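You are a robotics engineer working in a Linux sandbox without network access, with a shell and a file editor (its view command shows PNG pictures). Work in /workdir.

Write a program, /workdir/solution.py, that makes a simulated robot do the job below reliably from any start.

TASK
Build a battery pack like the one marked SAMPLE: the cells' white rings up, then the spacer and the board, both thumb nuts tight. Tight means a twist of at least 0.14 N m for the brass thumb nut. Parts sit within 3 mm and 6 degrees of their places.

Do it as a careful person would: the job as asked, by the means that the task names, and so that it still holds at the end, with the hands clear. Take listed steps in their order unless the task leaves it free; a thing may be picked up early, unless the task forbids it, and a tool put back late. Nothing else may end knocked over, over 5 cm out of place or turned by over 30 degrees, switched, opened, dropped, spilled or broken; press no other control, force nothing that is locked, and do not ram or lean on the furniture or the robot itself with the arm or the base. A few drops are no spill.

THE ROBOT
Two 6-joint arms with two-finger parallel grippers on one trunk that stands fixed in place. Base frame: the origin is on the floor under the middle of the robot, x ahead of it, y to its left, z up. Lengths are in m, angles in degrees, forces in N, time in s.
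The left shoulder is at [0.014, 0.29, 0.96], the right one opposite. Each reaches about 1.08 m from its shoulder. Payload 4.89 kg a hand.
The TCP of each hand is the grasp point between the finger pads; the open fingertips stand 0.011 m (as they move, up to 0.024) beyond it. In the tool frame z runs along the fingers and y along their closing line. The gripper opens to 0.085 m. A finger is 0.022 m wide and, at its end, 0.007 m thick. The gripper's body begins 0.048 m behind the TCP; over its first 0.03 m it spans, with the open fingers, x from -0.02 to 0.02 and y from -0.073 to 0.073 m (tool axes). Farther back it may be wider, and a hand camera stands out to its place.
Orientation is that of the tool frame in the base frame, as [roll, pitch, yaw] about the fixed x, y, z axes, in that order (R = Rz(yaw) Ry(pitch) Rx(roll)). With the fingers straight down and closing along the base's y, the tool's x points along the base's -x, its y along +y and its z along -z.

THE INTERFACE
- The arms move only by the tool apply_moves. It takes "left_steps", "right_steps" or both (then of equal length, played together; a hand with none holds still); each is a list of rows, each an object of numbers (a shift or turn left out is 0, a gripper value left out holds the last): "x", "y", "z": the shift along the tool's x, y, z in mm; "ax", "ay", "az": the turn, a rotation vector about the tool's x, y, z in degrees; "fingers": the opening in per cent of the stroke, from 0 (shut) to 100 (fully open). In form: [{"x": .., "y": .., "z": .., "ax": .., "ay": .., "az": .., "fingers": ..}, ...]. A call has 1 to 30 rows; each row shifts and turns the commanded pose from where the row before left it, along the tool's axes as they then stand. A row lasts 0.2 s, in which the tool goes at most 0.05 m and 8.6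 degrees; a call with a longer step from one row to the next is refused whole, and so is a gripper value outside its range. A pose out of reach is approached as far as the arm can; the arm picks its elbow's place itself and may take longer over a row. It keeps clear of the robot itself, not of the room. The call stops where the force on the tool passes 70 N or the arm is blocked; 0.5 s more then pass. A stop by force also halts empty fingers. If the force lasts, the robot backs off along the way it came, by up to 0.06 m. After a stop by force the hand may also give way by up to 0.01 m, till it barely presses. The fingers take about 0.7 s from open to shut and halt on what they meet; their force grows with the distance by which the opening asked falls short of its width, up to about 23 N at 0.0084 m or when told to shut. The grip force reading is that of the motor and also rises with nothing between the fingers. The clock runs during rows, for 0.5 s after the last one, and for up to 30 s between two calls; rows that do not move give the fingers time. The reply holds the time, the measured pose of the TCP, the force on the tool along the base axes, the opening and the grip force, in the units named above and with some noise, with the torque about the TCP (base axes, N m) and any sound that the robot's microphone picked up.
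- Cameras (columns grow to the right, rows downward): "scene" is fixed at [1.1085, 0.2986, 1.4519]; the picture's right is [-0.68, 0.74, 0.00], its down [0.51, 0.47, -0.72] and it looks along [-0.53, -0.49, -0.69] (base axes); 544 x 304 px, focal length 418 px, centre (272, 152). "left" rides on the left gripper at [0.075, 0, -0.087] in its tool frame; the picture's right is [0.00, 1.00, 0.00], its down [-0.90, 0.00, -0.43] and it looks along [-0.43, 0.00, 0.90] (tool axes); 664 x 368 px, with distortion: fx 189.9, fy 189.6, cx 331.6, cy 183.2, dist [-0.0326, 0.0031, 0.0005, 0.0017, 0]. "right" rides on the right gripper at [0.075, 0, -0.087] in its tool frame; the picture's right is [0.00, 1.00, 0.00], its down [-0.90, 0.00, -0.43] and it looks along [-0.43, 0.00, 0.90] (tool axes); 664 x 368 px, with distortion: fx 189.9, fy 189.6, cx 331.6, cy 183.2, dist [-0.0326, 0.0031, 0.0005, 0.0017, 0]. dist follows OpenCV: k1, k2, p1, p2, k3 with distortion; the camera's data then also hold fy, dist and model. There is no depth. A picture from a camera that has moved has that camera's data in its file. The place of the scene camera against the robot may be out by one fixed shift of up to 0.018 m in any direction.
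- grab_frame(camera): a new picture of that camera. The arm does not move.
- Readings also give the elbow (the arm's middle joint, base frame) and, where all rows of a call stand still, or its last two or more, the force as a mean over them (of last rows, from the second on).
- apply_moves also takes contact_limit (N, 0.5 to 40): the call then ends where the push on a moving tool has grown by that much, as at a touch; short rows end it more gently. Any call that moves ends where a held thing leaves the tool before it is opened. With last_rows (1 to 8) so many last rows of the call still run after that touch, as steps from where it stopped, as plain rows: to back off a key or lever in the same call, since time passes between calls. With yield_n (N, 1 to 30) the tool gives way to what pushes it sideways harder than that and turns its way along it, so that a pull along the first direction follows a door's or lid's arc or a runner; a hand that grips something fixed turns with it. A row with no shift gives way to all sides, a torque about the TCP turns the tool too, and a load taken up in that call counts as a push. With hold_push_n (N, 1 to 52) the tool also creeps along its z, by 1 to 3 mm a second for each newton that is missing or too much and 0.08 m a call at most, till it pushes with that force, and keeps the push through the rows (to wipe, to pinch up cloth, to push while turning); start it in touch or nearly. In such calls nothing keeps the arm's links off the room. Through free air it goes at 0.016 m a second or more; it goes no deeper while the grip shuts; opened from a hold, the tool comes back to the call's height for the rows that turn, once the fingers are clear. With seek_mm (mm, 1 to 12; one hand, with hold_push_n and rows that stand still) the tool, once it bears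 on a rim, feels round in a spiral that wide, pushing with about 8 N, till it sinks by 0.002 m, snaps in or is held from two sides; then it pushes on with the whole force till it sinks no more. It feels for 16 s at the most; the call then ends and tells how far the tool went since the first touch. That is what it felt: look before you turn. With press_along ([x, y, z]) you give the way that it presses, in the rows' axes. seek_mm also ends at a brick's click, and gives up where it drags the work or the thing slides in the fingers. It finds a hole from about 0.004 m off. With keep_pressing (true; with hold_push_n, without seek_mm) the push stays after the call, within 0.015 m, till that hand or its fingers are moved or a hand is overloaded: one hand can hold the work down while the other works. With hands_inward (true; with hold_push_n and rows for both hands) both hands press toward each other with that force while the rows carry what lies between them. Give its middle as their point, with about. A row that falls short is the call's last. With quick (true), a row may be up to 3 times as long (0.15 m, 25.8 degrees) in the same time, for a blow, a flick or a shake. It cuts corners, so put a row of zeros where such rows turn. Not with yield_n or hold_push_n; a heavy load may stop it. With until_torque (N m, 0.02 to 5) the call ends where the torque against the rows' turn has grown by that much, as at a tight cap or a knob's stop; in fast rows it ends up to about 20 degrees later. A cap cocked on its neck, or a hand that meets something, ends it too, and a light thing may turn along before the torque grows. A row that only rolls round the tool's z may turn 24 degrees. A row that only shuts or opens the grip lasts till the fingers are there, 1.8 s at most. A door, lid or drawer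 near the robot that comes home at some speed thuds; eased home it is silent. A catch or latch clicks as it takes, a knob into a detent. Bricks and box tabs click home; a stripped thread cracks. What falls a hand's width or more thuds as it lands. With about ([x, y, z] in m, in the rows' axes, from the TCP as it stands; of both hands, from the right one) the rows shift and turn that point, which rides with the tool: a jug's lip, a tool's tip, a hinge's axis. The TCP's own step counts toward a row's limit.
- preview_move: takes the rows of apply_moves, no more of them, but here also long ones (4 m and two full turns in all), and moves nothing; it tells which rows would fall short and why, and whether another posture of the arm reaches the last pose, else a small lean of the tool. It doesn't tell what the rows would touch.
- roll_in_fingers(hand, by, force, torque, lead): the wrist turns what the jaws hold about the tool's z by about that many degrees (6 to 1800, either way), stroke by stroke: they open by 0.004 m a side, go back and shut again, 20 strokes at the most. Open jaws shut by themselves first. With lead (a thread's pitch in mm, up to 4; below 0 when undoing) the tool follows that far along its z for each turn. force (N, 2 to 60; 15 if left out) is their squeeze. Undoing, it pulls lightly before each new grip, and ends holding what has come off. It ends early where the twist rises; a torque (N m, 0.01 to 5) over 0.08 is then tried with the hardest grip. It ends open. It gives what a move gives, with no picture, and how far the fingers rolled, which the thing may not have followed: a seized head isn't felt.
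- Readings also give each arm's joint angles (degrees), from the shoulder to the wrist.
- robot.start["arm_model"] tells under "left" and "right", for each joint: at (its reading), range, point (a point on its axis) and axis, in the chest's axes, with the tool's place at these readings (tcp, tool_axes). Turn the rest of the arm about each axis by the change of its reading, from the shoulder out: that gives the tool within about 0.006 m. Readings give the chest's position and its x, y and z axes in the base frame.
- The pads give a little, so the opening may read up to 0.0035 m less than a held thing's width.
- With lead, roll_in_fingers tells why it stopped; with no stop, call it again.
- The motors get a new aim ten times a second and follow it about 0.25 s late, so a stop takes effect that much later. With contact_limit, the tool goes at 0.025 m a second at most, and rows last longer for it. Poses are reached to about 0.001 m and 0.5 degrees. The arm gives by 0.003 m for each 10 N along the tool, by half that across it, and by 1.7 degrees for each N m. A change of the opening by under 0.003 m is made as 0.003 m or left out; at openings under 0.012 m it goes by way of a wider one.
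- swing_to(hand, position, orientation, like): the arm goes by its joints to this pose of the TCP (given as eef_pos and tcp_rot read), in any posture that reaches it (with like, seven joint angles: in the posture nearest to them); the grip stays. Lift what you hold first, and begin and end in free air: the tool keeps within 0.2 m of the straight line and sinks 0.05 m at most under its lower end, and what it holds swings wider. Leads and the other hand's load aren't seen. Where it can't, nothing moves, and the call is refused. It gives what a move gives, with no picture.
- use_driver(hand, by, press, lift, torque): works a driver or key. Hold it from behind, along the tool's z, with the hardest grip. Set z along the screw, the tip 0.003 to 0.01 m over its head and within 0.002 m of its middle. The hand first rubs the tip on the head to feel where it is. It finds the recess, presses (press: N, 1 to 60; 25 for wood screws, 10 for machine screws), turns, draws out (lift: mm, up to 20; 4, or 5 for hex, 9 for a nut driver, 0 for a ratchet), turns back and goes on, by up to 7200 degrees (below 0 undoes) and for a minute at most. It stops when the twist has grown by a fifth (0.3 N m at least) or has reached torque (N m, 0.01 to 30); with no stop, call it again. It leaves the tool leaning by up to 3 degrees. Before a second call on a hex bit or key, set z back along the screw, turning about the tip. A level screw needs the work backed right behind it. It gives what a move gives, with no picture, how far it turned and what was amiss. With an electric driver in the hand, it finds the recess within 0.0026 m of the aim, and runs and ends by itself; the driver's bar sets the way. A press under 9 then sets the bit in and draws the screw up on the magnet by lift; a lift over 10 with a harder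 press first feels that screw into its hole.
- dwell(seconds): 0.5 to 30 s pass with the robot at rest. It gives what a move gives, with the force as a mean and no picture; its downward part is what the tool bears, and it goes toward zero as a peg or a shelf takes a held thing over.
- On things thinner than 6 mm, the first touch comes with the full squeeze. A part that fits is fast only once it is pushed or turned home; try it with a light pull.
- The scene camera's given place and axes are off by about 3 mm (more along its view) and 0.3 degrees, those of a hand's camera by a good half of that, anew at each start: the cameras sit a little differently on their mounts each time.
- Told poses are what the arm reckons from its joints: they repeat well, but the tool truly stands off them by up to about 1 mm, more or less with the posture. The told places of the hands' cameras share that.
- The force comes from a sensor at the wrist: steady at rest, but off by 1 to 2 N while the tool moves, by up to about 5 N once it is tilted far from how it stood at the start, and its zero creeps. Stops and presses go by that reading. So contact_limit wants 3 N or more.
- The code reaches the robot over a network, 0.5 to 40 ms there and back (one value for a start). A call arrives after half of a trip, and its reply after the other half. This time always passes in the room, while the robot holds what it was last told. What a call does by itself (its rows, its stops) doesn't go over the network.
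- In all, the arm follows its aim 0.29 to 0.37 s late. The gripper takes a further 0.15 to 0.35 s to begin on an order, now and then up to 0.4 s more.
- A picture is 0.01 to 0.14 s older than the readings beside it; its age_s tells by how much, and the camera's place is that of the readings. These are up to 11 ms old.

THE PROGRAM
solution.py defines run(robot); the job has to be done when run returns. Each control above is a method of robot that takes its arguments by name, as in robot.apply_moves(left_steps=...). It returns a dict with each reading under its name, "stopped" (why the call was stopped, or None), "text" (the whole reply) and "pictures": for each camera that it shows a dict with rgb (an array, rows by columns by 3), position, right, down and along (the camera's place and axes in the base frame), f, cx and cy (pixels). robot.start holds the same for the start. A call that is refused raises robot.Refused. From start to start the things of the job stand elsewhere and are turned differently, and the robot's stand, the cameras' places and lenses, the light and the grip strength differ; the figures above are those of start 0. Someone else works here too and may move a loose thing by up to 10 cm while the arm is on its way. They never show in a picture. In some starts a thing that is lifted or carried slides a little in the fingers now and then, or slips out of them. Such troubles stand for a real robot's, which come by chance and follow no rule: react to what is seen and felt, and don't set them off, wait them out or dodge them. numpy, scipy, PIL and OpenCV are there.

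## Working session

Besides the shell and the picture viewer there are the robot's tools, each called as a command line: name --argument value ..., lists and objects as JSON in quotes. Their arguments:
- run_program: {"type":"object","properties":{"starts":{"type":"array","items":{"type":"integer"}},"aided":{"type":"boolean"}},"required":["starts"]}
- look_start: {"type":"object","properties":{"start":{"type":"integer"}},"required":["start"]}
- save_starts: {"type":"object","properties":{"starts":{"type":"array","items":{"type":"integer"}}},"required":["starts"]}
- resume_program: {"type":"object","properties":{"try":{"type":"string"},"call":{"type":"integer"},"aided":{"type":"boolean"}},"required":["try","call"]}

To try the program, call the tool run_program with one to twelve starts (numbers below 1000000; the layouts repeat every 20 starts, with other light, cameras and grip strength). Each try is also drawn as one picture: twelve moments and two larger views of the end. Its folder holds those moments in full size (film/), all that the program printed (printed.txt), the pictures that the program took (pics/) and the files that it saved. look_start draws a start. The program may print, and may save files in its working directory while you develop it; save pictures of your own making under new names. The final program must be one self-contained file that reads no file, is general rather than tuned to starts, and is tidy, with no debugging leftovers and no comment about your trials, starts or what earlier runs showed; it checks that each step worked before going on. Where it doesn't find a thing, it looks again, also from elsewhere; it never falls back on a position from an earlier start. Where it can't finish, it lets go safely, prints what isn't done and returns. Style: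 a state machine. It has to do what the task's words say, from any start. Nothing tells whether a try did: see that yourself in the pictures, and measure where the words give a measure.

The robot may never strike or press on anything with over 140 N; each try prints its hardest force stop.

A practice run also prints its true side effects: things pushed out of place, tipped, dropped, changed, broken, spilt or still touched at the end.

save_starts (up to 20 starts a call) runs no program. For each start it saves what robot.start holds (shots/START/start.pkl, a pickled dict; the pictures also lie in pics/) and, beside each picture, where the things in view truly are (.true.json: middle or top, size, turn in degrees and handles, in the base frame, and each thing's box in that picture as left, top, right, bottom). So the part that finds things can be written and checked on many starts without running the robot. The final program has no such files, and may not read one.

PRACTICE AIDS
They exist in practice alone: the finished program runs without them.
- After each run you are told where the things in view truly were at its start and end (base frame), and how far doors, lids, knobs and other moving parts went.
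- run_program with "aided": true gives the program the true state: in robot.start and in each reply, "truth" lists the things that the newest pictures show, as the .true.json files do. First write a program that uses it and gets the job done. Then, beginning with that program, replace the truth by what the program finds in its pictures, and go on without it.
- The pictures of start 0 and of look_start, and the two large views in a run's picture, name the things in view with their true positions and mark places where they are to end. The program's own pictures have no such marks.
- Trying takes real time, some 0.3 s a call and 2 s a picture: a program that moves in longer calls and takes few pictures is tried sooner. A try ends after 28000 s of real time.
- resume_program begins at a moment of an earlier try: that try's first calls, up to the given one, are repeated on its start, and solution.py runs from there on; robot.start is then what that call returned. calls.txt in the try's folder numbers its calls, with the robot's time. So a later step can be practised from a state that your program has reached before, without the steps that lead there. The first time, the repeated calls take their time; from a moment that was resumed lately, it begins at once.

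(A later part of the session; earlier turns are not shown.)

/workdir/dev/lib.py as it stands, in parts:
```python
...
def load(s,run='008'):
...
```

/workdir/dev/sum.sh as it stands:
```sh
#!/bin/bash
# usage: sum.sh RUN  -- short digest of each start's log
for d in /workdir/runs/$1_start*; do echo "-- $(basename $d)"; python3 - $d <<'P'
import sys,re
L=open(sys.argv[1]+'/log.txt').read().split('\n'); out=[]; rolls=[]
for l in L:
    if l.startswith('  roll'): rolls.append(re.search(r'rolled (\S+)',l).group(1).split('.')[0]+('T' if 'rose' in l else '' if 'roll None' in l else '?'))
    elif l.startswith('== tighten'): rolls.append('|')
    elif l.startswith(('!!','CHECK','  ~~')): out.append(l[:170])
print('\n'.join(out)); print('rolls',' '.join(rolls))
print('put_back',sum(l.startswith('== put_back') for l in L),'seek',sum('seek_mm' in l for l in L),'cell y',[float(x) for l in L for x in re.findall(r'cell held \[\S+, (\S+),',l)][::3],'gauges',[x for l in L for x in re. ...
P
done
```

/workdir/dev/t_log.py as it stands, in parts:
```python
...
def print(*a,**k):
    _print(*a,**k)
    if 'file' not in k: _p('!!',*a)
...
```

run_program --starts '[232,233,234,235,236,237,238,239,240,241,242,243]' --aided true

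```text
start 232: the program ran to its end; ended at 1458 s after 694 calls; force stops 0; side effects: none; picture: runs/028_start232/film.png
truly, at the start (base frame, m): pack base middle [0.499, -0.052, 0.79], turned 84.0 degrees; pack cell middle [0.568, 0.243, 0.761], turned 90.0 degrees; pack cell middle [0.568, 0.193, 0.761], turned 90.0 degrees; pack cell middle [0.568, 0.143, 0.761], turned 90.0 degrees; pack cell middle [0.568, 0.093, 0.761], turned 90.0 degrees; cell spacer middle [0.544, -0.278, 0.766], turned 101.0 degrees; protection board middle [0.603, -0.208, 0.762], turned -90.0 degrees; brass thumb nut middle [0.738, 0.003, 0.746], turned -64.0 degrees; brass thumb nut middle [0.455, -0.28, 0.746], turned -2.0 degrees; sample battery pack middle [0.678, 0.182, 0.79], turned -90.0 degrees; pack work board middle [0.603, -0.018, 0.749], turned -90.0 degrees; blue work t-shirt middle [0.851, -0.526, 0.784], its own corners (two of the hem, then the upper outer ends) [[0.843, -0.433, 0.743], [0.87, -0.537, 0.742], [0.722, -0.446, 0.752], [0.91, -0.457, 0.741]], the middle of its top edge [0.819, -0.636, 0.745], 12% lying open
truly, at the end (base frame, m): pack base middle [0.631, -0.028, 0.79], turned 88.0 degrees; pack cell middle [0.63, -0.064, 0.786], turned -80.0 degrees; pack cell middle [0.631, -0.04, 0.786], turned -99.0 degrees; pack cell middle [0.631, -0.016, 0.786], turned -99.0 degrees; pack cell middle [0.632, 0.008, 0.786], turned -85.0 degrees; cell spacer middle [0.631, -0.028, 0.807], turned 89.0 degrees; protection board middle [0.631, -0.028, 0.823], turned -91.0 degrees; brass thumb nut middle [0.632, 0.034, 0.826], turned -163.0 degrees; brass thumb nut middle [0.629, -0.09, 0.826], turned -131.0 degrees; sample battery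 pack middle [0.678, 0.182, 0.79], turned -90.0 degrees; blue work t-shirt middle [0.851, -0.526, 0.784], its own corners (two of the hem, then the upper outer ends) [[0.843, -0.433, 0.743], [0.87, -0.537, 0.742], [0.722, -0.446, 0.752], [0.91, -0.457, 0.741]], the middle of its top edge [0.819, -0.636, 0.745], 12% lying open; pack work board middle [0.603, -0.018, 0.749], turned -90.0 degrees
The pack is built and both nuts are tight.

start 233: the program ran to its end; ended at 1372 s after 646 calls; force stops 0; side effects: none; picture: runs/028_start233/film.png
truly, at the start (base frame, m): pack base middle [0.706, 0.059, 0.788], turned 137.0 degrees; pack cell middle [0.54, 0.328, 0.761], turned 92.0 degrees; pack cell middle [0.542, 0.278, 0.761], turned 92.0 degrees; pack cell middle [0.544, 0.228, 0.761], turned 92.0 degrees; pack cell middle [0.545, 0.178, 0.761], turned 92.0 degrees; cell spacer middle [0.53, -0.069, 0.764], turned 106.0 degrees; protection board middle [0.588, -0.122, 0.762], turned -88.0 degrees; brass thumb nut middle [0.564, 0.141, 0.754], turned -110.0 degrees; brass thumb nut middle [0.593, 0.075, 0.754], turned -11.0 degrees; sample battery pack middle [0.652, 0.27, 0.79], turned -88.0 degrees; pack work board middle [0.583, 0.068, 0.749], turned -88.0 degrees; blue work t-shirt middle [0.851, -0.427, 0.784], its own corners (two of the hem, then the upper outer ends) [[0.842, -0.333, 0.743], [0.87, -0.438, 0.742], [0.721, -0.346, 0.752], [0.91, -0.358, 0.741]], the middle of its top edge [0.818, -0.537, 0.745], 12% lying open
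truly, at the end (base frame, m): pack base middle [0.654, 0.059, 0.79], turned 90.0 degrees; pack cell middle [0.654, 0.022, 0.786], turned -82.0 degrees; pack cell middle [0.654, 0.047, 0.786], turned -98.0 degrees; pack cell middle [0.654, 0.071, 0.786], turned -101.0 degrees; pack cell middle [0.653, 0.095, 0.786], turned -82.0 degrees; cell spacer middle [0.654, 0.058, 0.807], turned 91.0 degrees; protection board middle [0.655, 0.059, 0.823], turned -90.0 degrees; brass thumb nut middle [0.653, 0.121, 0.826], turned -78.0 degrees; brass thumb nut middle [0.654, -0.003, 0.826], turned 180.0 degrees; sample battery pack middle [0.652, 0.27, 0.79], turned -88.0 degrees; blue work t-shirt middle [0.851, -0.427, 0.784], its own corners (two of the hem, then the upper outer ends) [[0.842, -0.333, 0.743], [0.87, -0.438, 0.742], [0.721, -0.346, 0.752], [0.91, -0.358, 0.741]], the middle of its top edge [0.818, -0.537, 0.745], 12% lying open
The pack is built and both nuts are tight.

start 234: the program ran to its end; ended at 1310 s after 618 calls; force stops 0; side effects: none; picture: runs/028_start234/film.png
truly, at the start (base frame, m): pack base middle [0.748, -0.018, 0.79], turned -90.0 degrees; pack cell middle [0.668, 0.243, 0.761], turned 90.0 degrees; pack cell middle [0.668, 0.193, 0.761], turned 90.0 degrees; pack cell middle [0.668, 0.143, 0.761], turned 90.0 degrees; pack cell middle [0.668, 0.093, 0.761], turned 90.0 degrees; cell spacer middle [0.628, -0.272, 0.767], turned -97.0 degrees; protection board middle [0.703, -0.208, 0.762], turned -90.0 degrees; brass thumb nut middle [0.651, 0.044, 0.754], turned -109.0 degrees; brass thumb nut middle [0.554, -0.034, 0.746], turned 135.0 degrees; pack work board middle [0.703, -0.018, 0.749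], turned -90.0 degrees; sample battery pack middle [0.778, 0.182, 0.79], turned -90.0 degrees
truly, at the end (base frame, m): pack base middle [0.751, -0.019, 0.79], turned -91.0 degrees; pack cell middle [0.75, -0.055, 0.786], turned -82.0 degrees; pack cell middle [0.751, -0.031, 0.786], turned -100.0 degrees; pack cell middle [0.752, -0.007, 0.786], turned -99.0 degrees; pack cell middle [0.752, 0.017, 0.786], turned -84.0 degrees; cell spacer middle [0.751, -0.019, 0.807], turned -91.0 degrees; protection board middle [0.752, -0.018, 0.823], turned -91.0 degrees; brass thumb nut middle [0.753, 0.043, 0.826], turned 179.0 degrees; brass thumb nut middle [0.75, -0.081, 0.826], turned -16.0 degrees; sample battery pack middle [0.778, 0.182, 0.79], turned -90.0 degrees; blue work t-shirt middle [0.951, -0.527, 0.784], its own corners (two of the hem, then the upper outer ends) [[0.942, -0.433, 0.743], [0.97, -0.538, 0.742], [0.821, -0.446, 0.752], [1.01, -0.458, 0.741]], the middle of its top edge [0.918, -0.637, 0.745], 12% lying open
Setback in tighten_nut: the nut did not get tight: it turns too hard, or the strokes slip, at about 0.20 N m
The pack is built and both nuts are tight.

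start 235: the program ran to its end; ended at 1363 s after 667 calls; force stops 0; side effects: none; picture: runs/028_start235/film.png
truly, at the start (base frame, m): pack base middle [0.671, -0.084, 0.79], turned 73.0 degrees; pack cell middle [0.678, 0.173, 0.761], turned 89.0 degrees; pack cell middle [0.678, 0.123, 0.761], turned 89.0 degrees; pack cell middle [0.677, 0.073, 0.761], turned 89.0 degrees; pack cell middle [0.677, 0.023, 0.761], turned 89.0 degrees; cell spacer middle [0.644, -0.278, 0.769], turned -91.0 degrees; protection board middle [0.709, -0.279, 0.762], turned -91.0 degrees; brass thumb nut middle [0.657, 0.25, 0.746], turned 40.0 degrees; brass thumb nut middle [0.558, -0.303, 0.746], turned 31.0 degrees; blue work t-shirt middle [0.951, -0.577, 0.784], its own corners (two of the hem, then the upper outer ends) [[0.942, -0.483, 0.743], [0.97, -0.588, 0.742], [0.821, -0.496, 0.752], [1.01, -0.508, 0.741]], the middle of its top edge [0.918, -0.687, 0.745], 12% lying open; sample battery pack middle [0.788, 0.11, 0.79], turned -91.0 degrees; pack work board middle [0.711, -0.089, 0.749], turned -91.0 degrees
truly, at the end (base frame, m): pack base middle [0.742, -0.099, 0.79], turned 88.0 degrees; pack cell middle [0.741, -0.135, 0.786], turned -85.0 degrees; pack cell middle [0.741, -0.111, 0.786], turned -100.0 degrees; pack cell middle [0.742, -0.087, 0.786], turned -100.0 degrees; pack cell middle [0.743, -0.063, 0.786], turned -85.0 degrees; cell spacer middle [0.742, -0.099, 0.807], turned -92.0 degrees; protection board middle [0.742, -0.099, 0.823], turned -92.0 degrees; brass thumb nut middle [0.744, -0.037, 0.826], turned -94.0 degrees; brass thumb nut middle [0.739, -0.161, 0.826], turned -123.0 degrees; sample battery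 pack middle [0.788, 0.11, 0.79], turned -91.0 degrees; blue work t-shirt middle [0.951, -0.577, 0.784], its own corners (two of the hem, then the upper outer ends) [[0.942, -0.483, 0.743], [0.97, -0.588, 0.742], [0.821, -0.496, 0.752], [1.01, -0.508, 0.741]], the middle of its top edge [0.918, -0.687, 0.745], 12% lying open; pack work board middle [0.711, -0.089, 0.749], turned -91.0 degrees
The pack is built and both nuts are tight.

start 236: the program ran to its end; ended at 1429 s after 656 calls; force stops 0; side effects: none; picture: runs/028_start236/film.png
truly, at the start (base frame, m): pack base middle [0.682, -0.033, 0.789], turned -12.0 degrees; pack cell middle [0.568, 0.243, 0.761], turned 90.0 degrees; pack cell middle [0.568, 0.193, 0.761], turned 90.0 degrees; pack cell middle [0.568, 0.143, 0.761], turned 90.0 degrees; pack cell middle [0.568, 0.093, 0.761], turned 90.0 degrees; cell spacer middle [0.712, -0.172, 0.759], turned 159.0 degrees; protection board middle [0.603, -0.208, 0.762], turned -90.0 degrees; brass thumb nut middle [0.498, -0.006, 0.754], turned 178.0 degrees; brass thumb nut middle [0.466, -0.165, 0.746], turned 8.0 degrees; sample battery pack middle [0.678, 0.182, 0.79], turned -90.0 degrees; pack work board middle [0.603, -0.018, 0.749], turned -90.0 degrees; blue work t-shirt middle [0.851, -0.527, 0.784], its own corners (two of the hem, then the upper outer ends) [[0.842, -0.433, 0.743], [0.87, -0.538, 0.742], [0.721, -0.446, 0.752], [0.91, -0.458, 0.741]], the middle of its top edge [0.818, -0.637, 0.745], 12% lying open
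truly, at the end (base frame, m): pack base middle [0.629, -0.028, 0.79], turned -94.0 degrees; pack cell middle [0.627, -0.064, 0.786], turned -86.0 degrees; pack cell middle [0.628, -0.04, 0.786], turned -102.0 degrees; pack cell middle [0.63, -0.017, 0.786], turned -102.0 degrees; pack cell middle [0.631, 0.008, 0.786], turned -85.0 degrees; cell spacer middle [0.629, -0.028, 0.807], turned 87.0 degrees; protection board middle [0.629, -0.029, 0.823], turned -93.0 degrees; brass thumb nut middle [0.633, 0.033, 0.826], turned 90.0 degrees; brass thumb nut middle [0.625, -0.09, 0.826], turned -157.0 degrees; sample battery pack middle [0.678, 0.182, 0.79], turned -90.0 degrees; blue work t-shirt middle [0.851, -0.527, 0.784], its own corners (two of the hem, then the upper outer ends) [[0.842, -0.433, 0.743], [0.87, -0.538, 0.742], [0.721, -0.446, 0.752], [0.91, -0.458, 0.741]], the middle of its top edge [0.818, -0.637, 0.745], 12% lying open
The pack is built and both nuts are tight.

start 237: the program ran to its end; ended at 1493 s after 715 calls; force stops 0; side effects: none; picture: runs/028_start237/film.png
truly, at the start (base frame, m): pack base middle [0.834, -0.134, 0.789], turned -13.0 degrees; pack cell middle [0.713, 0.132, 0.761], turned 90.0 degrees; pack cell middle [0.714, 0.082, 0.761], turned 90.0 degrees; pack cell middle [0.714, 0.032, 0.761], turned 90.0 degrees; pack cell middle [0.714, -0.018, 0.761], turned 90.0 degrees; cell spacer middle [0.856, -0.248, 0.759], turned 14.0 degrees; protection board middle [0.752, -0.319, 0.762], turned -90.0 degrees; brass thumb nut middle [0.642, 0.031, 0.754], turned 124.0 degrees; brass thumb nut middle [0.651, -0.221, 0.754], turned 171.0 degrees; sample battery pack middle [0.824, 0.072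, 0.79], turned -90.0 degrees; pack work board middle [0.751, -0.129, 0.749], turned -90.0 degrees
truly, at the end (base frame, m): pack base middle [0.758, -0.141, 0.79], turned 90.0 degrees; pack cell middle [0.759, -0.176, 0.786], turned -79.0 degrees; pack cell middle [0.758, -0.152, 0.786], turned -100.0 degrees; pack cell middle [0.758, -0.129, 0.786], turned -96.0 degrees; pack cell middle [0.758, -0.105, 0.786], turned -83.0 degrees; cell spacer middle [0.758, -0.141, 0.807], turned 91.0 degrees; protection board middle [0.758, -0.141, 0.823], turned -89.0 degrees; brass thumb nut middle [0.758, -0.079, 0.826], turned -2.0 degrees; brass thumb nut middle [0.759, -0.203, 0.826], turned 20.0 degrees; sample battery pack middle [0.824, 0.072, 0.79], turned -90.0 degrees; blue work t-shirt middle [1.001, -0.627, 0.784], its own corners (two of the hem, then the upper outer ends) [[0.992, -0.533, 0.743], [1.02, -0.638, 0.742], [0.871, -0.546, 0.752], [1.06, -0.558, 0.741]], the middle of its top edge [0.968, -0.737, 0.745], 12% lying open; pack work board middle [0.751, -0.129, 0.749], turned -90.0 degrees
Setback in seat_part: the base is not where it was
Setback in fetch_part: the nut is not where it was
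The pack is built and both nuts are tight.

start 238: the program ran to its end; ended at 1410 s after 671 calls; force stops 0; side effects: none; picture: runs/028_start238/film.png
truly, at the start (base frame, m): pack base middle [0.426, -0.033, 0.787], turned -94.0 degrees; pack cell middle [0.518, 0.243, 0.761], turned 90.0 degrees; pack cell middle [0.518, 0.193, 0.761], turned 90.0 degrees; pack cell middle [0.518, 0.143, 0.761], turned 90.0 degrees; pack cell middle [0.518, 0.093, 0.761], turned 90.0 degrees; cell spacer middle [0.488, -0.208, 0.769], turned -90.0 degrees; protection board middle [0.553, -0.208, 0.762], turned -90.0 degrees; brass thumb nut middle [0.435, 0.161, 0.754], turned -89.0 degrees; brass thumb nut middle [0.417, -0.211, 0.746], turned 6.0 degrees; sample battery pack middle [0.628, 0.182, 0.79], turned -90.0 degrees; blue work t-shirt middle [0.801, -0.527, 0.784], its own corners (two of the hem, then the upper outer ends) [[0.792, -0.433, 0.743], [0.82, -0.538, 0.742], [0.671, -0.446, 0.752], [0.86, -0.458, 0.741]], the middle of its top edge [0.768, -0.637, 0.745], 12% lying open; pack work board middle [0.553, -0.018, 0.749], turned -90.0 degrees
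truly, at the end (base frame, m): pack base middle [0.579, -0.029, 0.79], turned -91.0 degrees; pack cell middle [0.579, -0.064, 0.786], turned -83.0 degrees; pack cell middle [0.579, -0.04, 0.786], turned -103.0 degrees; pack cell middle [0.58, -0.016, 0.786], turned -98.0 degrees; pack cell middle [0.58, 0.008, 0.786], turned -83.0 degrees; cell spacer middle [0.58, -0.028, 0.807], turned -91.0 degrees; protection board middle [0.58, -0.028, 0.823], turned -91.0 degrees; brass thumb nut middle [0.58, 0.033, 0.826], turned -139.0 degrees; brass thumb nut middle [0.578, -0.091, 0.826], turned -159.0 degrees; sample battery pack middle [0.628, 0.182, 0.79], turned -90.0 degrees; blue work t-shirt middle [0.801, -0.527, 0.784], its own corners (two of the hem, then the upper outer ends) [[0.792, -0.433, 0.743], [0.82, -0.538, 0.742], [0.671, -0.446, 0.752], [0.86, -0.458, 0.741]], the middle of its top edge [0.768, -0.637, 0.745], 12% lying open
The pack is built and both nuts are tight.

start 239: the program ran to its end; ended at 1510 s after 712 calls; force stops 0; side effects: none; picture: runs/028_start239/film.png
truly, at the start (base frame, m): pack base middle [0.788, 0.055, 0.788], turned 9.0 degrees; pack cell middle [0.606, 0.324, 0.761], turned 95.0 degrees; pack cell middle [0.61, 0.274, 0.761], turned 95.0 degrees; pack cell middle [0.614, 0.225, 0.761], turned 95.0 degrees; pack cell middle [0.618, 0.175, 0.761], turned 95.0 degrees; cell spacer middle [0.748, -0.125, 0.759], turned -81.0 degrees; protection board middle [0.677, -0.123, 0.762], turned -85.0 degrees; brass thumb nut middle [0.547, 0.332, 0.754], turned -5.0 degrees; brass thumb nut middle [0.543, 0.054, 0.754], turned 108.0 degrees; sample battery pack middle [0.72, 0.272, 0.79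], turned -85.0 degrees; pack work board middle [0.662, 0.067, 0.749], turned -85.0 degrees
truly, at the end (base frame, m): pack base middle [0.691, 0.057, 0.79], turned 94.0 degrees; pack cell middle [0.694, 0.022, 0.786], turned -78.0 degrees; pack cell middle [0.692, 0.046, 0.786], turned -95.0 degrees; pack cell middle [0.691, 0.069, 0.786], turned -95.0 degrees; pack cell middle [0.689, 0.094, 0.786], turned -73.0 degrees; cell spacer middle [0.692, 0.058, 0.807], turned -86.0 degrees; protection board middle [0.691, 0.058, 0.823], turned -85.0 degrees; brass thumb nut middle [0.687, 0.119, 0.826], turned -77.0 degrees; brass thumb nut middle [0.696, -0.004, 0.826], turned -113.0 degrees; sample battery pack middle [0.721, 0.272, 0.79], turned -85.0 degrees; blue work t-shirt middle [0.901, -0.427, 0.784], its own corners (two of the hem, then the upper outer ends) [[0.892, -0.333, 0.743], [0.92, -0.438, 0.742], [0.771, -0.346, 0.752], [0.96, -0.358, 0.741]], the middle of its top edge [0.868, -0.537, 0.745], 12% lying open
The pack is built and both nuts are tight.

start 240: the program ran to its end; ended at 1372 s after 647 calls; force stops 0; side effects: none; picture: runs/028_start240/film.png
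truly, at the start (base frame, m): pack base middle [0.861, -0.157, 0.788], turned -21.0 degrees; pack cell middle [0.709, 0.138, 0.761], turned 88.0 degrees; pack cell middle [0.707, 0.088, 0.761], turned 88.0 degrees; pack cell middle [0.706, 0.038, 0.761], turned 88.0 degrees; pack cell middle [0.704, -0.012, 0.761], turned 88.0 degrees; cell spacer middle [0.652, -0.358, 0.769], turned 73.0 degrees; protection board middle [0.728, -0.314, 0.762], turned -92.0 degrees; brass thumb nut middle [0.701, -0.063, 0.754], turned 43.0 degrees; brass thumb nut middle [0.654, -0.168, 0.754], turned -63.0 degrees; sample battery pack middle [0.817, 0.073, 0.79], turned -92.0 degrees; pack work board middle [0.735, -0.125, 0.749], turned -92.0 degrees
truly, at the end (base frame, m): pack base middle [0.75, -0.122, 0.79], turned -107.0 degrees; pack cell middle [0.74, -0.156, 0.786], turned -98.0 degrees; pack cell middle [0.747, -0.133, 0.786], turned -115.0 degrees; pack cell middle [0.754, -0.11, 0.786], turned -113.0 degrees; pack cell middle [0.76, -0.087, 0.786], turned -100.0 degrees; cell spacer middle [0.75, -0.122, 0.807], turned 73.0 degrees; protection board middle [0.75, -0.122, 0.823], turned -107.0 degrees; brass thumb nut middle [0.768, -0.062, 0.826], turned -45.0 degrees; brass thumb nut middle [0.732, -0.181, 0.826], turned -175.0 degrees; sample battery pack middle [0.817, 0.073, 0.79], turned -92.0 degrees; blue work t-shirt middle [1.001, -0.626, 0.784], its own corners (two of the hem, then the upper outer ends) [[0.993, -0.533, 0.743], [1.02, -0.637, 0.742], [0.872, -0.546, 0.752], [1.06, -0.557, 0.741]], the middle of its top edge [0.969, -0.736, 0.745], 12% lying open
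Setback in fetch_part: the right hand has missed the nut
The pack is built and both nuts are tight.

start 241: the program ran to its end; ended at 1426 s after 690 calls; force stops 0; side effects: none; picture: runs/028_start241/film.png
truly, at the start (base frame, m): pack base middle [0.802, -0.022, 0.787], turned -126.0 degrees; pack cell middle [0.619, 0.25, 0.761], turned 91.0 degrees; pack cell middle [0.62, 0.2, 0.761], turned 91.0 degrees; pack cell middle [0.621, 0.15, 0.761], turned 91.0 degrees; pack cell middle [0.622, 0.1, 0.761], turned 91.0 degrees; cell spacer middle [0.721, -0.254, 0.759], turned -95.0 degrees; protection board middle [0.664, -0.201, 0.762], turned -89.0 degrees; brass thumb nut middle [0.623, 0.032, 0.754], turned 139.0 degrees; brass thumb nut middle [0.512, 0.178, 0.746], turned 116.0 degrees; pack work board middle [0.66, -0.011, 0.749], turned -89.0 degrees; sample battery pack middle [0.73, 0.191, 0.79], turned -89.0 degrees
truly, at the end (base frame, m): pack base middle [0.686, -0.019, 0.79], turned -90.0 degrees; pack cell middle [0.685, -0.055, 0.786], turned -81.0 degrees; pack cell middle [0.686, -0.031, 0.786], turned -102.0 degrees; pack cell middle [0.686, -0.007, 0.786], turned -98.0 degrees; pack cell middle [0.686, 0.017, 0.786], turned -83.0 degrees; cell spacer middle [0.686, -0.019, 0.807], turned -90.0 degrees; protection board middle [0.685, -0.019, 0.823], turned -90.0 degrees; brass thumb nut middle [0.685, -0.081, 0.826], turned 23.0 degrees; brass thumb nut middle [0.686, 0.043, 0.826], turned 88.0 degrees; sample battery pack middle [0.73, 0.191, 0.79], turned -89.0 degrees; blue work t-shirt middle [0.901, -0.526, 0.784], its own corners (two of the hem, then the upper outer ends) [[0.893, -0.433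, 0.743], [0.92, -0.537, 0.742], [0.772, -0.446, 0.752], [0.96, -0.457, 0.741]], the middle of its top edge [0.869, -0.636, 0.745], 12% lying open; pack work board middle [0.66, -0.011, 0.749], turned -89.0 degrees
Setback in seat_part: the spacer has left the right hand
The pack is built and both nuts are tight.

start 242: the program ran to its end; ended at 1612 s after 794 calls; force stops 0; side effects: none; picture: runs/028_start242/film.png
truly, at the start (base frame, m): pack base middle [0.783, -0.09, 0.79], turned 79.0 degrees; pack cell middle [0.668, 0.184, 0.761], turned 93.0 degrees; pack cell middle [0.671, 0.134, 0.761], turned 93.0 degrees; pack cell middle [0.673, 0.084, 0.761], turned 93.0 degrees; pack cell middle [0.675, 0.034, 0.761], turned 93.0 degrees; cell spacer middle [0.66, -0.268, 0.769], turned -87.0 degrees; protection board middle [0.725, -0.265, 0.762], turned -87.0 degrees; brass thumb nut middle [0.606, -0.008, 0.754], turned 124.0 degrees; brass thumb nut middle [0.616, -0.334, 0.754], turned 129.0 degrees; sample battery pack middle [0.781, 0.128, 0.79], turned -87.0 degrees; blue work t-shirt middle [0.951, -0.577, 0.784], its own corners (two of the hem, then the upper outer ends) [[0.942, -0.483, 0.743], [0.97, -0.588, 0.742], [0.821, -0.496, 0.752], [1.01, -0.508, 0.741]], the middle of its top edge [0.918, -0.687, 0.745], 12% lying open; pack work board middle [0.716, -0.076, 0.749], turned -87.0 degrees
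truly, at the end (base frame, m): pack base middle [0.744, -0.085, 0.79], turned 92.0 degrees; pack cell middle [0.746, -0.121, 0.786], turned -80.0 degrees; pack cell middle [0.745, -0.097, 0.786], turned -99.0 degrees; pack cell middle [0.744, -0.073, 0.786], turned -98.0 degrees; pack cell middle [0.743, -0.049, 0.786], turned -78.0 degrees; cell spacer middle [0.745, -0.085, 0.807], turned -88.0 degrees; protection board middle [0.745, -0.085, 0.823], turned -88.0 degrees; brass thumb nut middle [0.746, -0.147, 0.826], turned -22.0 degrees; brass thumb nut middle [0.742, -0.023, 0.826], turned 121.0 degrees; sample battery pack middle [0.781, 0.128, 0.79], turned -87.0 degrees; blue work t-shirt middle [0.951, -0.577, 0.784], its own corners (two of the hem, then the upper outer ends) [[0.942, -0.483, 0.743], [0.97, -0.588, 0.742], [0.821, -0.496, 0.752], [1.01, -0.508, 0.741]], the middle of its top edge [0.918, -0.687, 0.745], 12% lying open; pack work board middle [0.716, -0.076, 0.749], turned -87.0 degrees
Setback in fetch_part: the right hand has missed the nut
Setback in seat_part: the nut has left the right hand
The pack is built and both nuts are tight.

start 243: the program ran to its end; ended at 1326 s after 641 calls; force stops 0; side effects: none; picture: runs/028_start243/film.png
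truly, at the start (base frame, m): pack base middle [0.879, -0.016, 0.788], turned 123.0 degrees; pack cell middle [0.718, 0.243, 0.761], turned 90.0 degrees; pack cell middle [0.718, 0.193, 0.761], turned 90.0 degrees; pack cell middle [0.718, 0.143, 0.761], turned 90.0 degrees; pack cell middle [0.718, 0.093, 0.761], turned 90.0 degrees; cell spacer middle [0.681, -0.238, 0.768], turned 75.0 degrees; protection board middle [0.753, -0.208, 0.762], turned -90.0 degrees; brass thumb nut middle [0.68, 0.317, 0.746], turned 34.0 degrees; brass thumb nut middle [0.617, 0.118, 0.746], turned 109.0 degrees; sample battery pack middle [0.828, 0.182, 0.79], turned -90.0 degrees; pack work board middle [0.753, -0.018, 0.749], turned -90.0 degrees
truly, at the end (base frame, m): pack base middle [0.786, -0.028, 0.79], turned 88.0 degrees; pack cell middle [0.785, -0.064, 0.786], turned -83.0 degrees; pack cell middle [0.785, -0.04, 0.786], turned -96.0 degrees; pack cell middle [0.786, -0.017, 0.786], turned -95.0 degrees; pack cell middle [0.787, 0.008, 0.786], turned -79.0 degrees; cell spacer middle [0.786, -0.028, 0.807], turned 89.0 degrees; protection board middle [0.786, -0.028, 0.823], turned -91.0 degrees; brass thumb nut middle [0.788, 0.034, 0.826], turned -16.0 degrees; brass thumb nut middle [0.784, -0.09, 0.826], turned 5.0 degrees; sample battery pack middle [0.828, 0.182, 0.79], turned -90.0 degrees; blue work t-shirt middle [1.001, -0.527, 0.784], its own corners (two of the hem, then the upper outer ends) [[0.992, -0.433, 0.743], [1.02, -0.538, 0.742], [0.871, -0.446, 0.752], [1.06, -0.458, 0.741]], the middle of its top edge [0.968, -0.637, 0.745], 12% lying open; pack work board middle [0.753, -0.018, 0.749], turned -90.0 degrees
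The pack is built and both nuts are tight.
```

```bash
cd /workdir; dev/sum.sh 028 | grep -E '^--|rolls|CHECK' | cut -c1-170
```

```text
-- 028_start232
CHECK right t0 0.03 0:0.0:-130.0 2:0.1:-131.0 4:0.08:-131.0 6:0.09:-131.0 8:0.09:-131.0 10:0.06:-131.0 12:0.06:-131.0 14:0.04:-131.0 16:0.02:-131.0
CHECK left t0 0.01 0:0.0:-163.0 2:0.07:-163.0 4:0.1:-163.0 6:0.01:-163.0 8:0.02:-163.0 10:0.03:-163.0 12:-0.02:-163.0 14:-0.06:-163.0 16:0.01:-163.0
rolls | 1030 900 203T | 1070 900 203T | 132T | 16T | 20T | 66T | 20T | |
-- 028_start233
CHECK right t0 0.03 0:0.0:-167.0 2:0.08:-168.0 4:0.09:-170.0 6:0.1:-172.0 8:0.1:-174.0 10:0.1:-176.0 12:0.12:-178.0 14:0.14:-179.0 16:0.09:180.0
CHECK left t0 -0.05 0:0.0:-76.0 2:0.09:-76.0 4:0.22:-76.0 6:0.24:-77.0 8:0.3:-77.0 10:0.31:-78.0
rolls | 1030 900 237T | 1070 900 200T | 56T | 0T | |
-- 028_start234
CHECK right t0 -0.03 0:0.0:-15.0 2:0.15:-15.0 4:0.13:-15.0 6:0.13:-15.0 8:0.12:-15.0 10:0.05:-15.0 12:0.11:-15.0 14:0.16:-16.0 16:0.2:-16.0
CHECK left t0 0.07 0:0.0:-171.0 2:0.14:-173.0 4:0.09:-175.0 6:0.09:-176.0 8:0.07:-178.0 10:0.06:-180.0 12:0.07:180.0 14:0.06:179.0 16:0.06:179.0
rolls | 1030 910 232? | 49T | 1070 900 181T | 0T | |
-- 028_start235
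CHECK right t0 -0.07 0:0.0:-118.0 2:0.11:-119.0 4:0.04:-119.0 6:0.07:-119.0 8:0.15:-119.0 10:0.15:-119.0 12:0.2:-119.0 14:0.21:-121.0 16:0.18:-123.0
CHECK left t0 0.0 0:0.0:-93.0 2:0.14:-93.0 4:0.15:-93.0 6:0.13:-93.0 8:0.1:-93.0 10:0.07:-93.0 12:0.04:-93.0 14:0.05:-93.0 16:0.01:-93.0
rolls | 1040 900 204T | 1070 900 204T | 142T | 118T | 1T | |
-- 028_start236
CHECK right t0 0.16 0:0.0:-142.0 2:0.13:-144.0 4:0.05:-146.0 6:0.02:-148.0 8:0.09:-150.0 10:0.01:-152.0 12:0.08:-153.0 14:0.05:-155.0 16:0.06:-157.0
CHECK left t0 0.0 0:0.0:104.0 2:0.16:103.0 4:0.11:101.0 6:0.18:99.0 8:0.11:98.0 10:0.12:96.0 12:0.2:94.0 14:0.15:92.0 16:0.1:90.0
rolls | 1030 900 201T | 1070 900 201T | 131T | 19T | 27T | 0T | |
-- 028_start237
CHECK right t0 -0.07 0:0.0:20.0 2:0.23:20.0 4:0.2:20.0 6:0.16:20.0 8:0.12:20.0 10:0.09:20.0 12:0.09:20.0 14:0.14:20.0 16:0.23:20.0
CHECK left t0 0.05 0:0.0:4.0 2:0.1:3.0 4:0.2:1.0 6:0.21:0.0 8:0.1:-1.0 10:0.11:-1.0 12:0.13:-2.0 14:0.16:-2.0 16:0.18:-2.0
rolls | 1050 900 181T | 1080 900 162T | 151T | 122T | 8T | |
-- 028_start238
CHECK right t0 -0.03 0:0.0:-158.0 2:0.1:-158.0 4:0.08:-158.0 6:0.07:-158.0 8:0.05:-158.0 10:0.0:-158.0 12:0.09:-158.0 14:0.16:-159.0 16:0.18:-159.0
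CHECK left t0 0.1 0:0.0:-136.0 2:0.04:-137.0 4:0.02:-137.0 6:0.03:-138.0 8:-0.02:-138.0 10:-0.01:-138.0 12:-0.01:-139.0 14:-0.02:-139.0 16:-0.02:-139.0
rolls | 1030 900 200T | 1080 900 200T | 157T | 23T | 8T | |
-- 028_start239
CHECK right t0 -0.04 0:0.0:-113.0 2:0.06:-113.0 4:0.05:-113.0 6:0.13:-113.0 8:0.18:-113.0 10:0.26:-113.0 12:0.31:-114.0
CHECK left t0 -0.01 0:0.0:-77.0 2:0.05:-77.0 4:-0.04:-77.0 6:0.04:-77.0 8:0.12:-77.0 10:0.2:-77.0 12:0.32:-77.0
rolls | 1030 900 201T | 1070 900 201T | 131T | 20T | 27T | 66T | 65T | |
-- 028_start240
CHECK right t0 -0.03 0:0.0:-174.0 2:0.11:-174.0 4:0.09:-174.0 6:0.06:-174.0 8:0.04:-174.0 10:0.04:-174.0 12:0.09:-174.0 14:0.17:-174.0 16:0.2:-175.0
CHECK left t0 0.0 0:0.0:-44.0 2:0.17:-44.0 4:0.13:-44.0 6:0.09:-45.0 8:0.09:-45.0 10:0.09:-45.0 12:0.06:-45.0 14:0.07:-45.0 16:0.06:-45.0
rolls | 1030 890 238T | 1060 900 238T | 52T | 18T | 6T | |
-- 028_start241
CHECK right t0 0.04 0:0.0:25.0 2:0.1:25.0 4:0.05:25.0 6:0.04:25.0 8:0.02:25.0 10:0.09:25.0 12:0.15:25.0 14:0.15:24.0 16:0.15:24.0
CHECK left t0 0.03 0:0.0:89.0 2:0.06:89.0 4:0.05:89.0 6:0.04:88.0 8:0.04:88.0 10:0.01:88.0 12:-0.01:88.0 14:-0.03:88.0 16:-0.01:88.0
rolls | 1030 900 204T | 1070 900 203T | 131T | 20T | 10T | |
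-- 028_start242
CHECK right t0 0.0 0:0.0:-20.0 2:0.11:-21.0 4:0.13:-21.0 6:0.13:-21.0 8:0.12:-21.0 10:0.1:-21.0 12:0.09:-21.0 14:0.05:-21.0 16:0.03:-21.0
CHECK left t0 0.04 0:0.0:122.0 2:0.12:122.0 4:0.11:122.0 6:0.06:122.0 8:0.08:121.0 10:0.04:121.0 12:0.04:121.0 14:0.0:121.0 16:-0.05:121.0
rolls | 1040 900 201T | 1080 900 253T | 141T | 8T | |
-- 028_start243
CHECK right t0 0.03 0:0.0:8.0 2:0.13:7.0 4:0.09:6.0 6:0.13:6.0 8:0.07:6.0 10:0.12:5.0 12:0.07:5.0 14:0.07:5.0 16:0.04:5.0
CHECK left t0 -0.04 0:0.0:-7.0 2:0.03:-7.0 4:0.12:-7.0 6:0.14:-8.0 8:0.17:-9.0 10:0.15:-11.0 12:0.13:-12.0 14:0.18:-14.0 16:0.22:-16.0
rolls | 1040 900 203T | 1070 900 203T | 131T | 1T | |
```

```bash
cd /workdir && grep -E 'roll|== tighten|gauge' runs/028_start233/log.txt | tail -32 | cut -c1-200; cat dev/t_fine.py | head -30; ls runs | cut -c1-3 | uniq -c | tr '\n' ' '; python3 - <<'E'
import json,glob
f=sorted(glob.glob('/workdir/shots/0/pics/*true.json')+glob.glob('/workdir/shots/0/*true.json'))[0]
d=json.load(open(f)); d=d if isinstance(d,list) else d.get('things',d)
print([t for t in d if 'nut' in t['name']][:1])
E
```

```text
  gauge ['cell'] [0.8] shares [(0.93, 75)]
  gauge ['spacer'] [0.1] shares [(1.0, 131)]
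  gauge ['board'] [0.6] shares [(0.98, 228)]
  gauge ['nut'] [4.4] shares [(0.91, 69), (0.91, 69)]
  gauge ['nut'] [3.6] shares [(0.78, 47), (0.78, 46)]
== tighten_nut t=699.6 cpu=57 mem=171 call=437
  gauge ['nut'] [4.2] shares [(0.85, 70), (0.85, 70)]
  roll None rolled 1030.0 strokes 7 pos [0.6565, -0.0038, 0.8488] F [-0.1, -0.5, 0.8] [-0.4, 0.0, -0.8]
  roll None rolled 900.0 strokes 6 pos [0.6552, -0.0044, 0.8495] F [-1.1, 0.5, 0.5] [-0.7, 0.4, -1.0]
  roll the twist at the wrist rose to the torque asked for rolled 237.0 strokes 5 pos [0.6554, -0.0036, 0.8514] F [-0.9, -0.8, 0.2] [-0.3, -0.4, -0.6]
  gauge ['nut'] [-0.3] shares [(0.91, 77), (0.9, 78)]
== tighten_nut t=919.5 cpu=58 mem=171 call=471
  gauge ['nut'] [2.5] shares [(0.78, 47), (0.76, 45)]
  roll None rolled 1070.0 strokes 7 pos [0.6526, 0.1205, 0.8483] F [0.2, 0.4, 0.4] [0.1, 2.4, -0.4]
  roll None rolled 900.0 strokes 6 pos [0.6526, 0.1203, 0.8483] F [-0.2, 0.2, 0.2] [0.0, 1.7, -0.8]
  roll the twist at the wrist rose to the torque asked for rolled 200.0 strokes 4 pos [0.6527, 0.1202, 0.8507] F [0.2, 0.5, 0.2] [0.8, 1.7, -1.0]
  gauge ['nut'] [-0.3] shares [(0.96, 66), (0.96, 66)]
== tighten_nut t=1134.7 cpu=60 mem=171 call=505
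  gauge ['nut'] [-0.4] shares [(0.96, 77), (0.95, 77)]
  roll the twist at the wrist rose to the torque asked for rolled 56.0 strokes 2 pos [0.6554, -0.0032, 0.8503] F [-0.4, -0.1, 0.2] [-0.7, -0.2, -0.8]
  gauge ['nut'] [-0.4] shares [(0.98, 83), (0.97, 83)]
== tighten_nut t=1195.2 cpu=61 mem=171 call=531
  gauge ['nut'] [-0.2] shares [(1.0, 62), (1.0, 61)]
  roll the twist at the wrist rose to the torque asked for rolled 0.0 strokes 2 pos [0.6534, 0.1204, 0.8496] F [-0.1, 0.2, 0.5] [1.1, 1.3, -0.5]
  gauge ['nut'] [-0.4] shares [(0.9, 62), (0.9, 62)]
== tighten_nut t=1250.1 cpu=63 mem=171 call=555
  gauge ['nut'] [-0.4] shares [(0.93, 71), (0.93, 71)]
  gauge ['nut'] [-0.5] shares [(0.91, 77), (0.49, 36)]
== tighten_nut t=1310.4 cpu=64 mem=171 call=591
  gauge ['nut'] [-0.3] shares [(0.96, 67), (0.94, 66)]
  gauge ['nut'] [-0.3] shares [(0.97, 67), (0.97, 67)]
  gauge ['board', 'nut', 'nut'] [0.9, -0.3, -0.2] shares [(0.97, 156), (0.99, 80), (0.98, 80), (1.0, 63), (1.0, 64)]
def run(robot):
    rig=Rig(robot); h=rig.right
    rng=np.random.default_rng(0)
    for mode in range(4):
      for k in range(4):
        goal=flat([.6+.15*rng.random(),-.05+.1*rng.random(),.9],90)@DOWN
        h.move(goal); out=[]
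        for i in range(6):
            e=(h.pose[:3,3]-goal[:3,3])*1000; out.append(np.round(e,1).tolist())
            if i==5: break
            if mode==0: h.move(goal)
            if mode==1: h.move(pose(h.pose[:3,3]-e/2000,goal[:3,:3]))
            if mode==2: h.move(shift(.003,.003,.003)@goal,shift(.001,.001,.001)@goal,goal)
            if mode==3: h.move(shift(.002,.002,.002)@goal,goal,step=.0005)
        down=[]
        for i in range(3):
            h.play([dict(z=1)]*4); down.append(np.round((h.pose[:3,3]-goal[:3,3])*1000,1).tolist())
        print(mode,out,'down',down)
    print(np.degrees(h.chain.follow(h.joints,[h.pose])),h.reading('joint angles'))
      1 002       1 003       1 004       1 005       1 006       1 007      10 008       1 009       1 010       1 011       1 012       1 013       1 014       4 015       8 016       1 017       4 018       4 019       4 020       4 021       4 022       4 023      12 024      12 026      12 027      12 028 [{'name': 'brass thumb nut', 'centre': [0.701, -0.063, 0.754], 'size': [0.022, 0.021, 0.012], 'yaw': 43.0, 'tilt': 0, 'foot_top_z': [0.748, 0.76], 'box': [251, 199, 262, 209]}]
```

```bash
cd /workdir && cat dev/t_nut9.py | cut -c1-220; grep -n 'roll_in' runs/028_start233/calls.txt; sed -n 520,545p runs/028_start233/calls.txt | tr '\n' ';'; grep -E '  cal |  base True' runs/028_start233/log.txt | sed -n '1,4p;$p' | cut -c1-200
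```

```text
# ======== dev: only the nuts; the first FLIPS pick-ups believe the nut to be the other way up
_FL=[0]; _r0=Nut.study
def _r1(self,*a):
    r=_r0(self,*a)
    if _FL[0]>0: r.pose=r.pose@shift(z=3*MM)@turn(EX,180)
    return r
Nut.study=_r1
_pk0=Job.pick_up
def _only(j):
    if not hasattr(j,'nn'):
        j.nn=0; t=max(j.room.lying(NUT),key=lambda t:tilt_of(t.pose)+20*j.room.could_lean(t.at)); j.last=t.at; j.flips=2 if j.room.on_bench(t.at[None])[0] else 0
    j.nn+=1
    if j.nn>12: return None
    h=j.carrier()
    if h:
        a=angle(h.load.pose[:3,2],-EZ); _p('held',_pp(h.load.pose), a); j.lay_aside(h); j.last=j.room.loose[-1].at
        _p('laid',_pp(j.room.loose[-1].pose))
        return None if a<8 and j.flips<0 and j.nn>3 else j.decide
    t=min(j.room.lying(NUT),key=lambda t:np.linalg.norm(t.at-j.last)); _FL[0]=j.flips; j.flips-=1
    try: j.pick_up((j.right,j.left),t)
    finally: _FL[0]=0
    return j.decide
Job.decide=_only
453:453 787.0 s roll_in_fingers
460:460 855.2 s roll_in_fingers
467:467 907.6 s roll_in_fingers
489:489 1014.5 s roll_in_fingers
494:494 1081.5 s roll_in_fingers
501:501 1122.0 s roll_in_fingers
527:527 1183.3 s roll_in_fingers
551:551 1237.4 s roll_in_fingers
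520 1158.2 s apply_moves;521 1159.1 s apply_moves;522 1160.0 s apply_moves;523 1160.9 s apply_moves;524 1161.8 s apply_moves;525 1163.1 s apply_moves;526 1165.8 s apply_moves;527 1183.3 s roll_in_fingers;528 1184.4 s apply_moves;529 1187.1 s apply_moves;530 1188.4 s apply_moves;531 1189.7 s apply_moves;532 1194.1 s apply_moves;533 1195.2 s apply_moves;534 1195.2 s grab_frame;535 1198.6 s apply_moves;536 1201.8 s apply_moves;537 1202.9 s apply_moves;538 1202.9 s grab_frame;539 1207.8 s apply_moves;540 1211.5 s apply_moves;541 1213.0 s apply_moves;542 1215.9 s apply_moves;543 1217.0 s apply_moves;544 1217.0 s grab_frame;545 1218.1 s apply_moves;  cal [650.9, 269.8, 748.5] rpy [1.0, -0.1, 91.5] 0.93 [5.1, 0.7, -1.0, -0.1, 0.2, 0.0]
  cal [588.4, -122.2, 757.8] rpy [1.8, 0.1, 91.4] 0.99 [1.7, 1.8, 1.1, -0.0, 0.3, 0.1]
  base True [702.3, 57.7, 745.8] rpy [4.2, -3.8, 136.6] d [1.3, -5.3, -0.7, 1.0, -0.5, -0.1] share 0.98/424
  base True [702.3, 58.6, 746.1] rpy [3.6, -3.8, 136.6] d [0.7, -0.7, 0.3, -0.7, 0.0, 0.0] share 0.99/527
  base True [654.5, 58.7, 746.9] rpy [-0.0, 0.0, 90.1] d [0.1, 0.2, -0.3, -0.0, -0.0, 0.1] share 1.00/103
```

```bash
cd /workdir && cat > dev/x_head.py <<'E'
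import numpy as np
H='right'
L=open('log.txt','w')
def p(*a): print(*a,file=L,flush=True)
class X:
    def __init__(s,robot,h): s.r=robot; s.h=h; s.last=robot.start
    def mv(s,rows,**k): s.last=s.r.apply_moves(**{s.h+'_steps':rows},**k); return s.last
    def tq(s): return s.last[s.h+'_wrist_torque'][2]
    def w(s): return round(s.last[s.h+'_grip_width']*1e3,1)
    def yaw(s):
        r=s.r.grab_frame(camera=s.h); at=np.array(s.last[s.h+'_eef_pos'][:2])
        n=[t for t in r['truth'] if 'nut' in t['name']]; n=min(n,key=lambda t:np.linalg.norm(np.array(t['centre'][:2])-at))
        b=[t for t in r['truth'] if t['name']=='pack base']
        return int(n['yaw']),int(b[0]['yaw']) if b else None
    def roll(s,by,**k):
        s.last=r=s.r.roll_in_fingers(hand=s.h,by=by,**k)
        p('roll',by,k,'->',r['stopped'],r['fingers rolled'],r.get('strokes'),'yaw',s.yaw(),'tq',s.tq(),'rot',r[s.h+'_tcp_rot'],'t',r['time_s'],[l for l in r['text'].split('\n') if 'heard' in l]); return r
E
cat dev/x_head.py - > solution.py <<'E'
def run(robot):
    x=X(robot,'right'); z=[]
    for i in range(8): x.mv([{},{}]); z.append(x.tq())
    p('zero',z,x.w(),x.yaw()); p(x.last['text'])
    x.mv([{'fingers':0}]); z=[]
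    for i in range(5): x.mv([{},{}]); z.append(x.tq())
    p('gripped',z,x.w(),x.last['right_grip_force'],x.yaw())
    out=[]
    for i in range(1,41):
        x.mv([{'az':3}]); out.append(f'{3*i}:{x.tq()}:{x.w()}'+(f':{x.yaw()}' if i%4==0 else ''))
    p(' '.join(out))
    x.mv([{'fingers':40}]); z=[]
    for i in range(4): x.mv([{},{}]); z.append(x.tq())
    p('open',z,x.yaw()); x.mv([{'az':-8}]*15)
    for t in (.22,.22,.3,.3,.5,.5): r=x.roll(90,torque=t,lead=.8)
    p(r['text'])
E
```

```text
(no output)
```

resume_program --try "028_start233" --call 526 --aided true

```text
start 233: the program ran to its end; ended at 1310 s after 85 calls; force stops 0; side effects: pack board is still touched; picture: runs/029_start233/film.png
truly, at the start (base frame, m): pack base middle [0.706, 0.059, 0.788], turned 137.0 degrees; pack cell middle [0.54, 0.328, 0.761], turned 92.0 degrees; pack cell middle [0.542, 0.278, 0.761], turned 92.0 degrees; pack cell middle [0.544, 0.228, 0.761], turned 92.0 degrees; pack cell middle [0.545, 0.178, 0.761], turned 92.0 degrees; cell spacer middle [0.53, -0.069, 0.764], turned 106.0 degrees; protection board middle [0.588, -0.122, 0.762], turned -88.0 degrees; brass thumb nut middle [0.564, 0.141, 0.754], turned -110.0 degrees; brass thumb nut middle [0.593, 0.075, 0.754], turned -11.0 degrees; sample battery pack middle [0.652, 0.27, 0.79], turned -88.0 degrees; pack work board middle [0.583, 0.068, 0.749], turned -88.0 degrees; blue work t-shirt middle [0.851, -0.427, 0.784], its own corners (two of the hem, then the upper outer ends) [[0.842, -0.333, 0.743], [0.87, -0.438, 0.742], [0.721, -0.346, 0.752], [0.91, -0.358, 0.741]], the middle of its top edge [0.818, -0.537, 0.745], 12% lying open
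truly, at the end (base frame, m): pack base middle [0.654, 0.058, 0.79], turned 91.0 degrees; pack cell middle [0.654, 0.022, 0.786], turned -82.0 degrees; pack cell middle [0.654, 0.046, 0.786], turned -97.0 degrees; pack cell middle [0.654, 0.07, 0.786], turned -100.0 degrees; pack cell middle [0.653, 0.094, 0.786], turned -82.0 degrees; cell spacer middle [0.654, 0.058, 0.807], turned 91.0 degrees; protection board middle [0.654, 0.059, 0.822], turned -89.0 degrees; brass thumb nut middle [0.653, 0.12, 0.826], turned -65.0 degrees; brass thumb nut middle [0.655, -0.004, 0.826], turned 84.0 degrees; pack work board middle [0.583, 0.068, 0.749], turned -88.0 degrees; sample battery pack middle [0.652, 0.27, 0.79], turned -88.0 degrees
```

```bash
cd /workdir; cat runs/029_start233/log.txt | cut -c1-900
```

```text
zero [0.0, 0.0, 0.0, 0.01, 0.0, 0.0, 0.01, 0.0] 33.1 (-106, 91)
time_s: 1174.6
left_eef_pos: [0.6532, 0.1364, 0.8287]
left_tcp_rot: [-179.9, -42.0, -88.8]
left_ft_force: [-0.7, -0.1, 0.2]
left_mean force: [-0.75, -0.22, 0.17]
left_wrist_torque: [0.02, -0.13, 0.03]
left_grip_width: 0.0299
left_grip_force: 40.9
left_joint angles: [-1.2, 34.1, 0.0, 106.6, 140.8, 48.0, 90.0]
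left_elbow: [0.299, 0.4181, 1.3118]
right_eef_pos: [0.656, -0.0033, 0.8503]
right_tcp_rot: [-179.9, 0.2, -179.0]
right_ft_force: [-0.1, 0.3, -0.4]
right_mean force: [-0.18, 0.14, -0.3]
right_wrist_torque: [-0.02, -0.03, 0.0]
right_grip_width: 0.0331
right_grip_force: 0.0
right_joint angles: [24.4, 40.0, 0.0, 79.6, 119.7, 90.2, 23.4]
right_elbow: [0.3059, -0.3012, 1.2859]
right joints allow a turn about the tool's z of: [150.0, -190.0]
chest position: [0.0001, 0.0002, 0.96]
chest axes: [[1.0, 0.0, 0.0], [0.0, 1.0, 0.0], [0.0, 0.0, 1.0]]
gripped [0.01, 0.03, 0.02, 0.03, 0.03] 20.9 40.8 (-106, 91)
3:0.15:20.9 6:0.15:20.9 9:0.15:20.9 12:0.15:20.9:(-117, 91) 15:0.19:20.9 18:0.15:20.9 21:0.17:20.9 24:0.16:20.9:(-129, 91) 27:0.16:21.2 30:0.14:21.2 33:0.19:21.2 36:0.17:21.2:(-141, 91) 39:0.19:21.2 42:0.22:21.2 45:0.22:21.2 48:0.2:21.2:(-152, 91) 51:0.2:21.2 54:0.2:21.2 57:0.19:21.2 60:0.2:21.2:(-164, 91) 63:0.16:21.2 66:0.2:21.2 69:0.22:21.2 72:0.19:21.2:(-176, 91) 75:0.25:21.2 78:0.18:21.2 81:0.24:21.2 84:0.24:21.2:(173, 91) 87:0.24:21.2 90:0.19:21.2 93:0.24:21.2 96:0.22:21.2:(161, 91) 99:0.28:21.2 102:0.29:21.2 105:0.27:21.2 108:0.26:21.2:(150, 91) 111:0.25:21.2 114:0.26:21.2 117:0.26:21.2 120:0.25:21.2:(138, 91)
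open [-0.01, -0.01, -0.02, -0.01] (138, 91)
roll 90 {'torque': 0.22, 'lead': 0.8} -> the twist at the wrist rose to the torque asked for 8.0 2 yaw (137, 91) tq -0.01 rot [-179.8, 0.2, 172.6] t 1240.7 []
roll 90 {'torque': 0.22, 'lead': 0.8} -> the twist at the wrist rose to the torque asked for 0.0 2 yaw (133, 91) tq -0.02 rot [-179.9, 0.2, 169.7] t 1252.9 []
roll 90 {'torque': 0.3, 'lead': 0.8} -> the twist at the wrist rose to the torque asked for 0.0 2 yaw (127, 91) tq -0.02 rot [-179.7, 0.2, 163.1] t 1265.6 []
roll 90 {'torque': 0.3, 'lead': 0.8} -> the twist at the wrist rose to the torque asked for 0.0 2 yaw (120, 91) tq -0.01 rot [-179.7, 0.3, 156.5] t 1278.3 []
roll 90 {'torque': 0.5, 'lead': 0.8} -> None 90.0 2 yaw (84, 91) tq -0.01 rot [179.6, 0.4, 66.5] t 1288.0 []
roll 90 {'torque': 0.5, 'lead': 0.8} -> None 90.0 2 yaw (84, 91) tq -0.02 rot [180.0, 0.5, 97.0] t 1310.2 []
time_s: 1310.2
left_eef_pos: [0.6528, 0.136, 0.8285]
left_tcp_rot: [-179.9, -42.1, -88.9]
left_ft_force: [-0.3, 0.6, 0.6]
left_mean force: [0.07, 0.33, 0.54]
left_wrist_torque: [-0.03, -0.04, -0.11]
left_grip_width: 0.0299
left_grip_force: 40.7
left_joint angles: [-1.2, 34.1, 0.0, 106.6, 140.8, 47.9, 90.0]
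left_elbow: [0.299, 0.4181, 1.3118]
right_eef_pos: [0.6547, -0.0041, 0.8509]
right_tcp_rot: [180.0, 0.5, 97.0]
right_ft_force: [-0.4, -0.1, -0.7]
right_mean force: [-0.32, -0.21, -0.6]
right_wrist_torque: [0.03, -0.06, -0.02]
right_grip_width: 0.0324
right_grip_force: 0.1
right_joint angles: [24.5, 40.0, 0.0, 79.5, 119.3, 90.5, 107.5]
right_elbow: [0.3051, -0.2999, 1.286]
chest position: [0.0001, 0.0002, 0.96]
chest axes: [[1.0, 0.0, 0.0], [0.0, 1.0, 0.0], [0.0, 0.0, 1.0]]
fingers rolled: 90.0
strokes: 2
```

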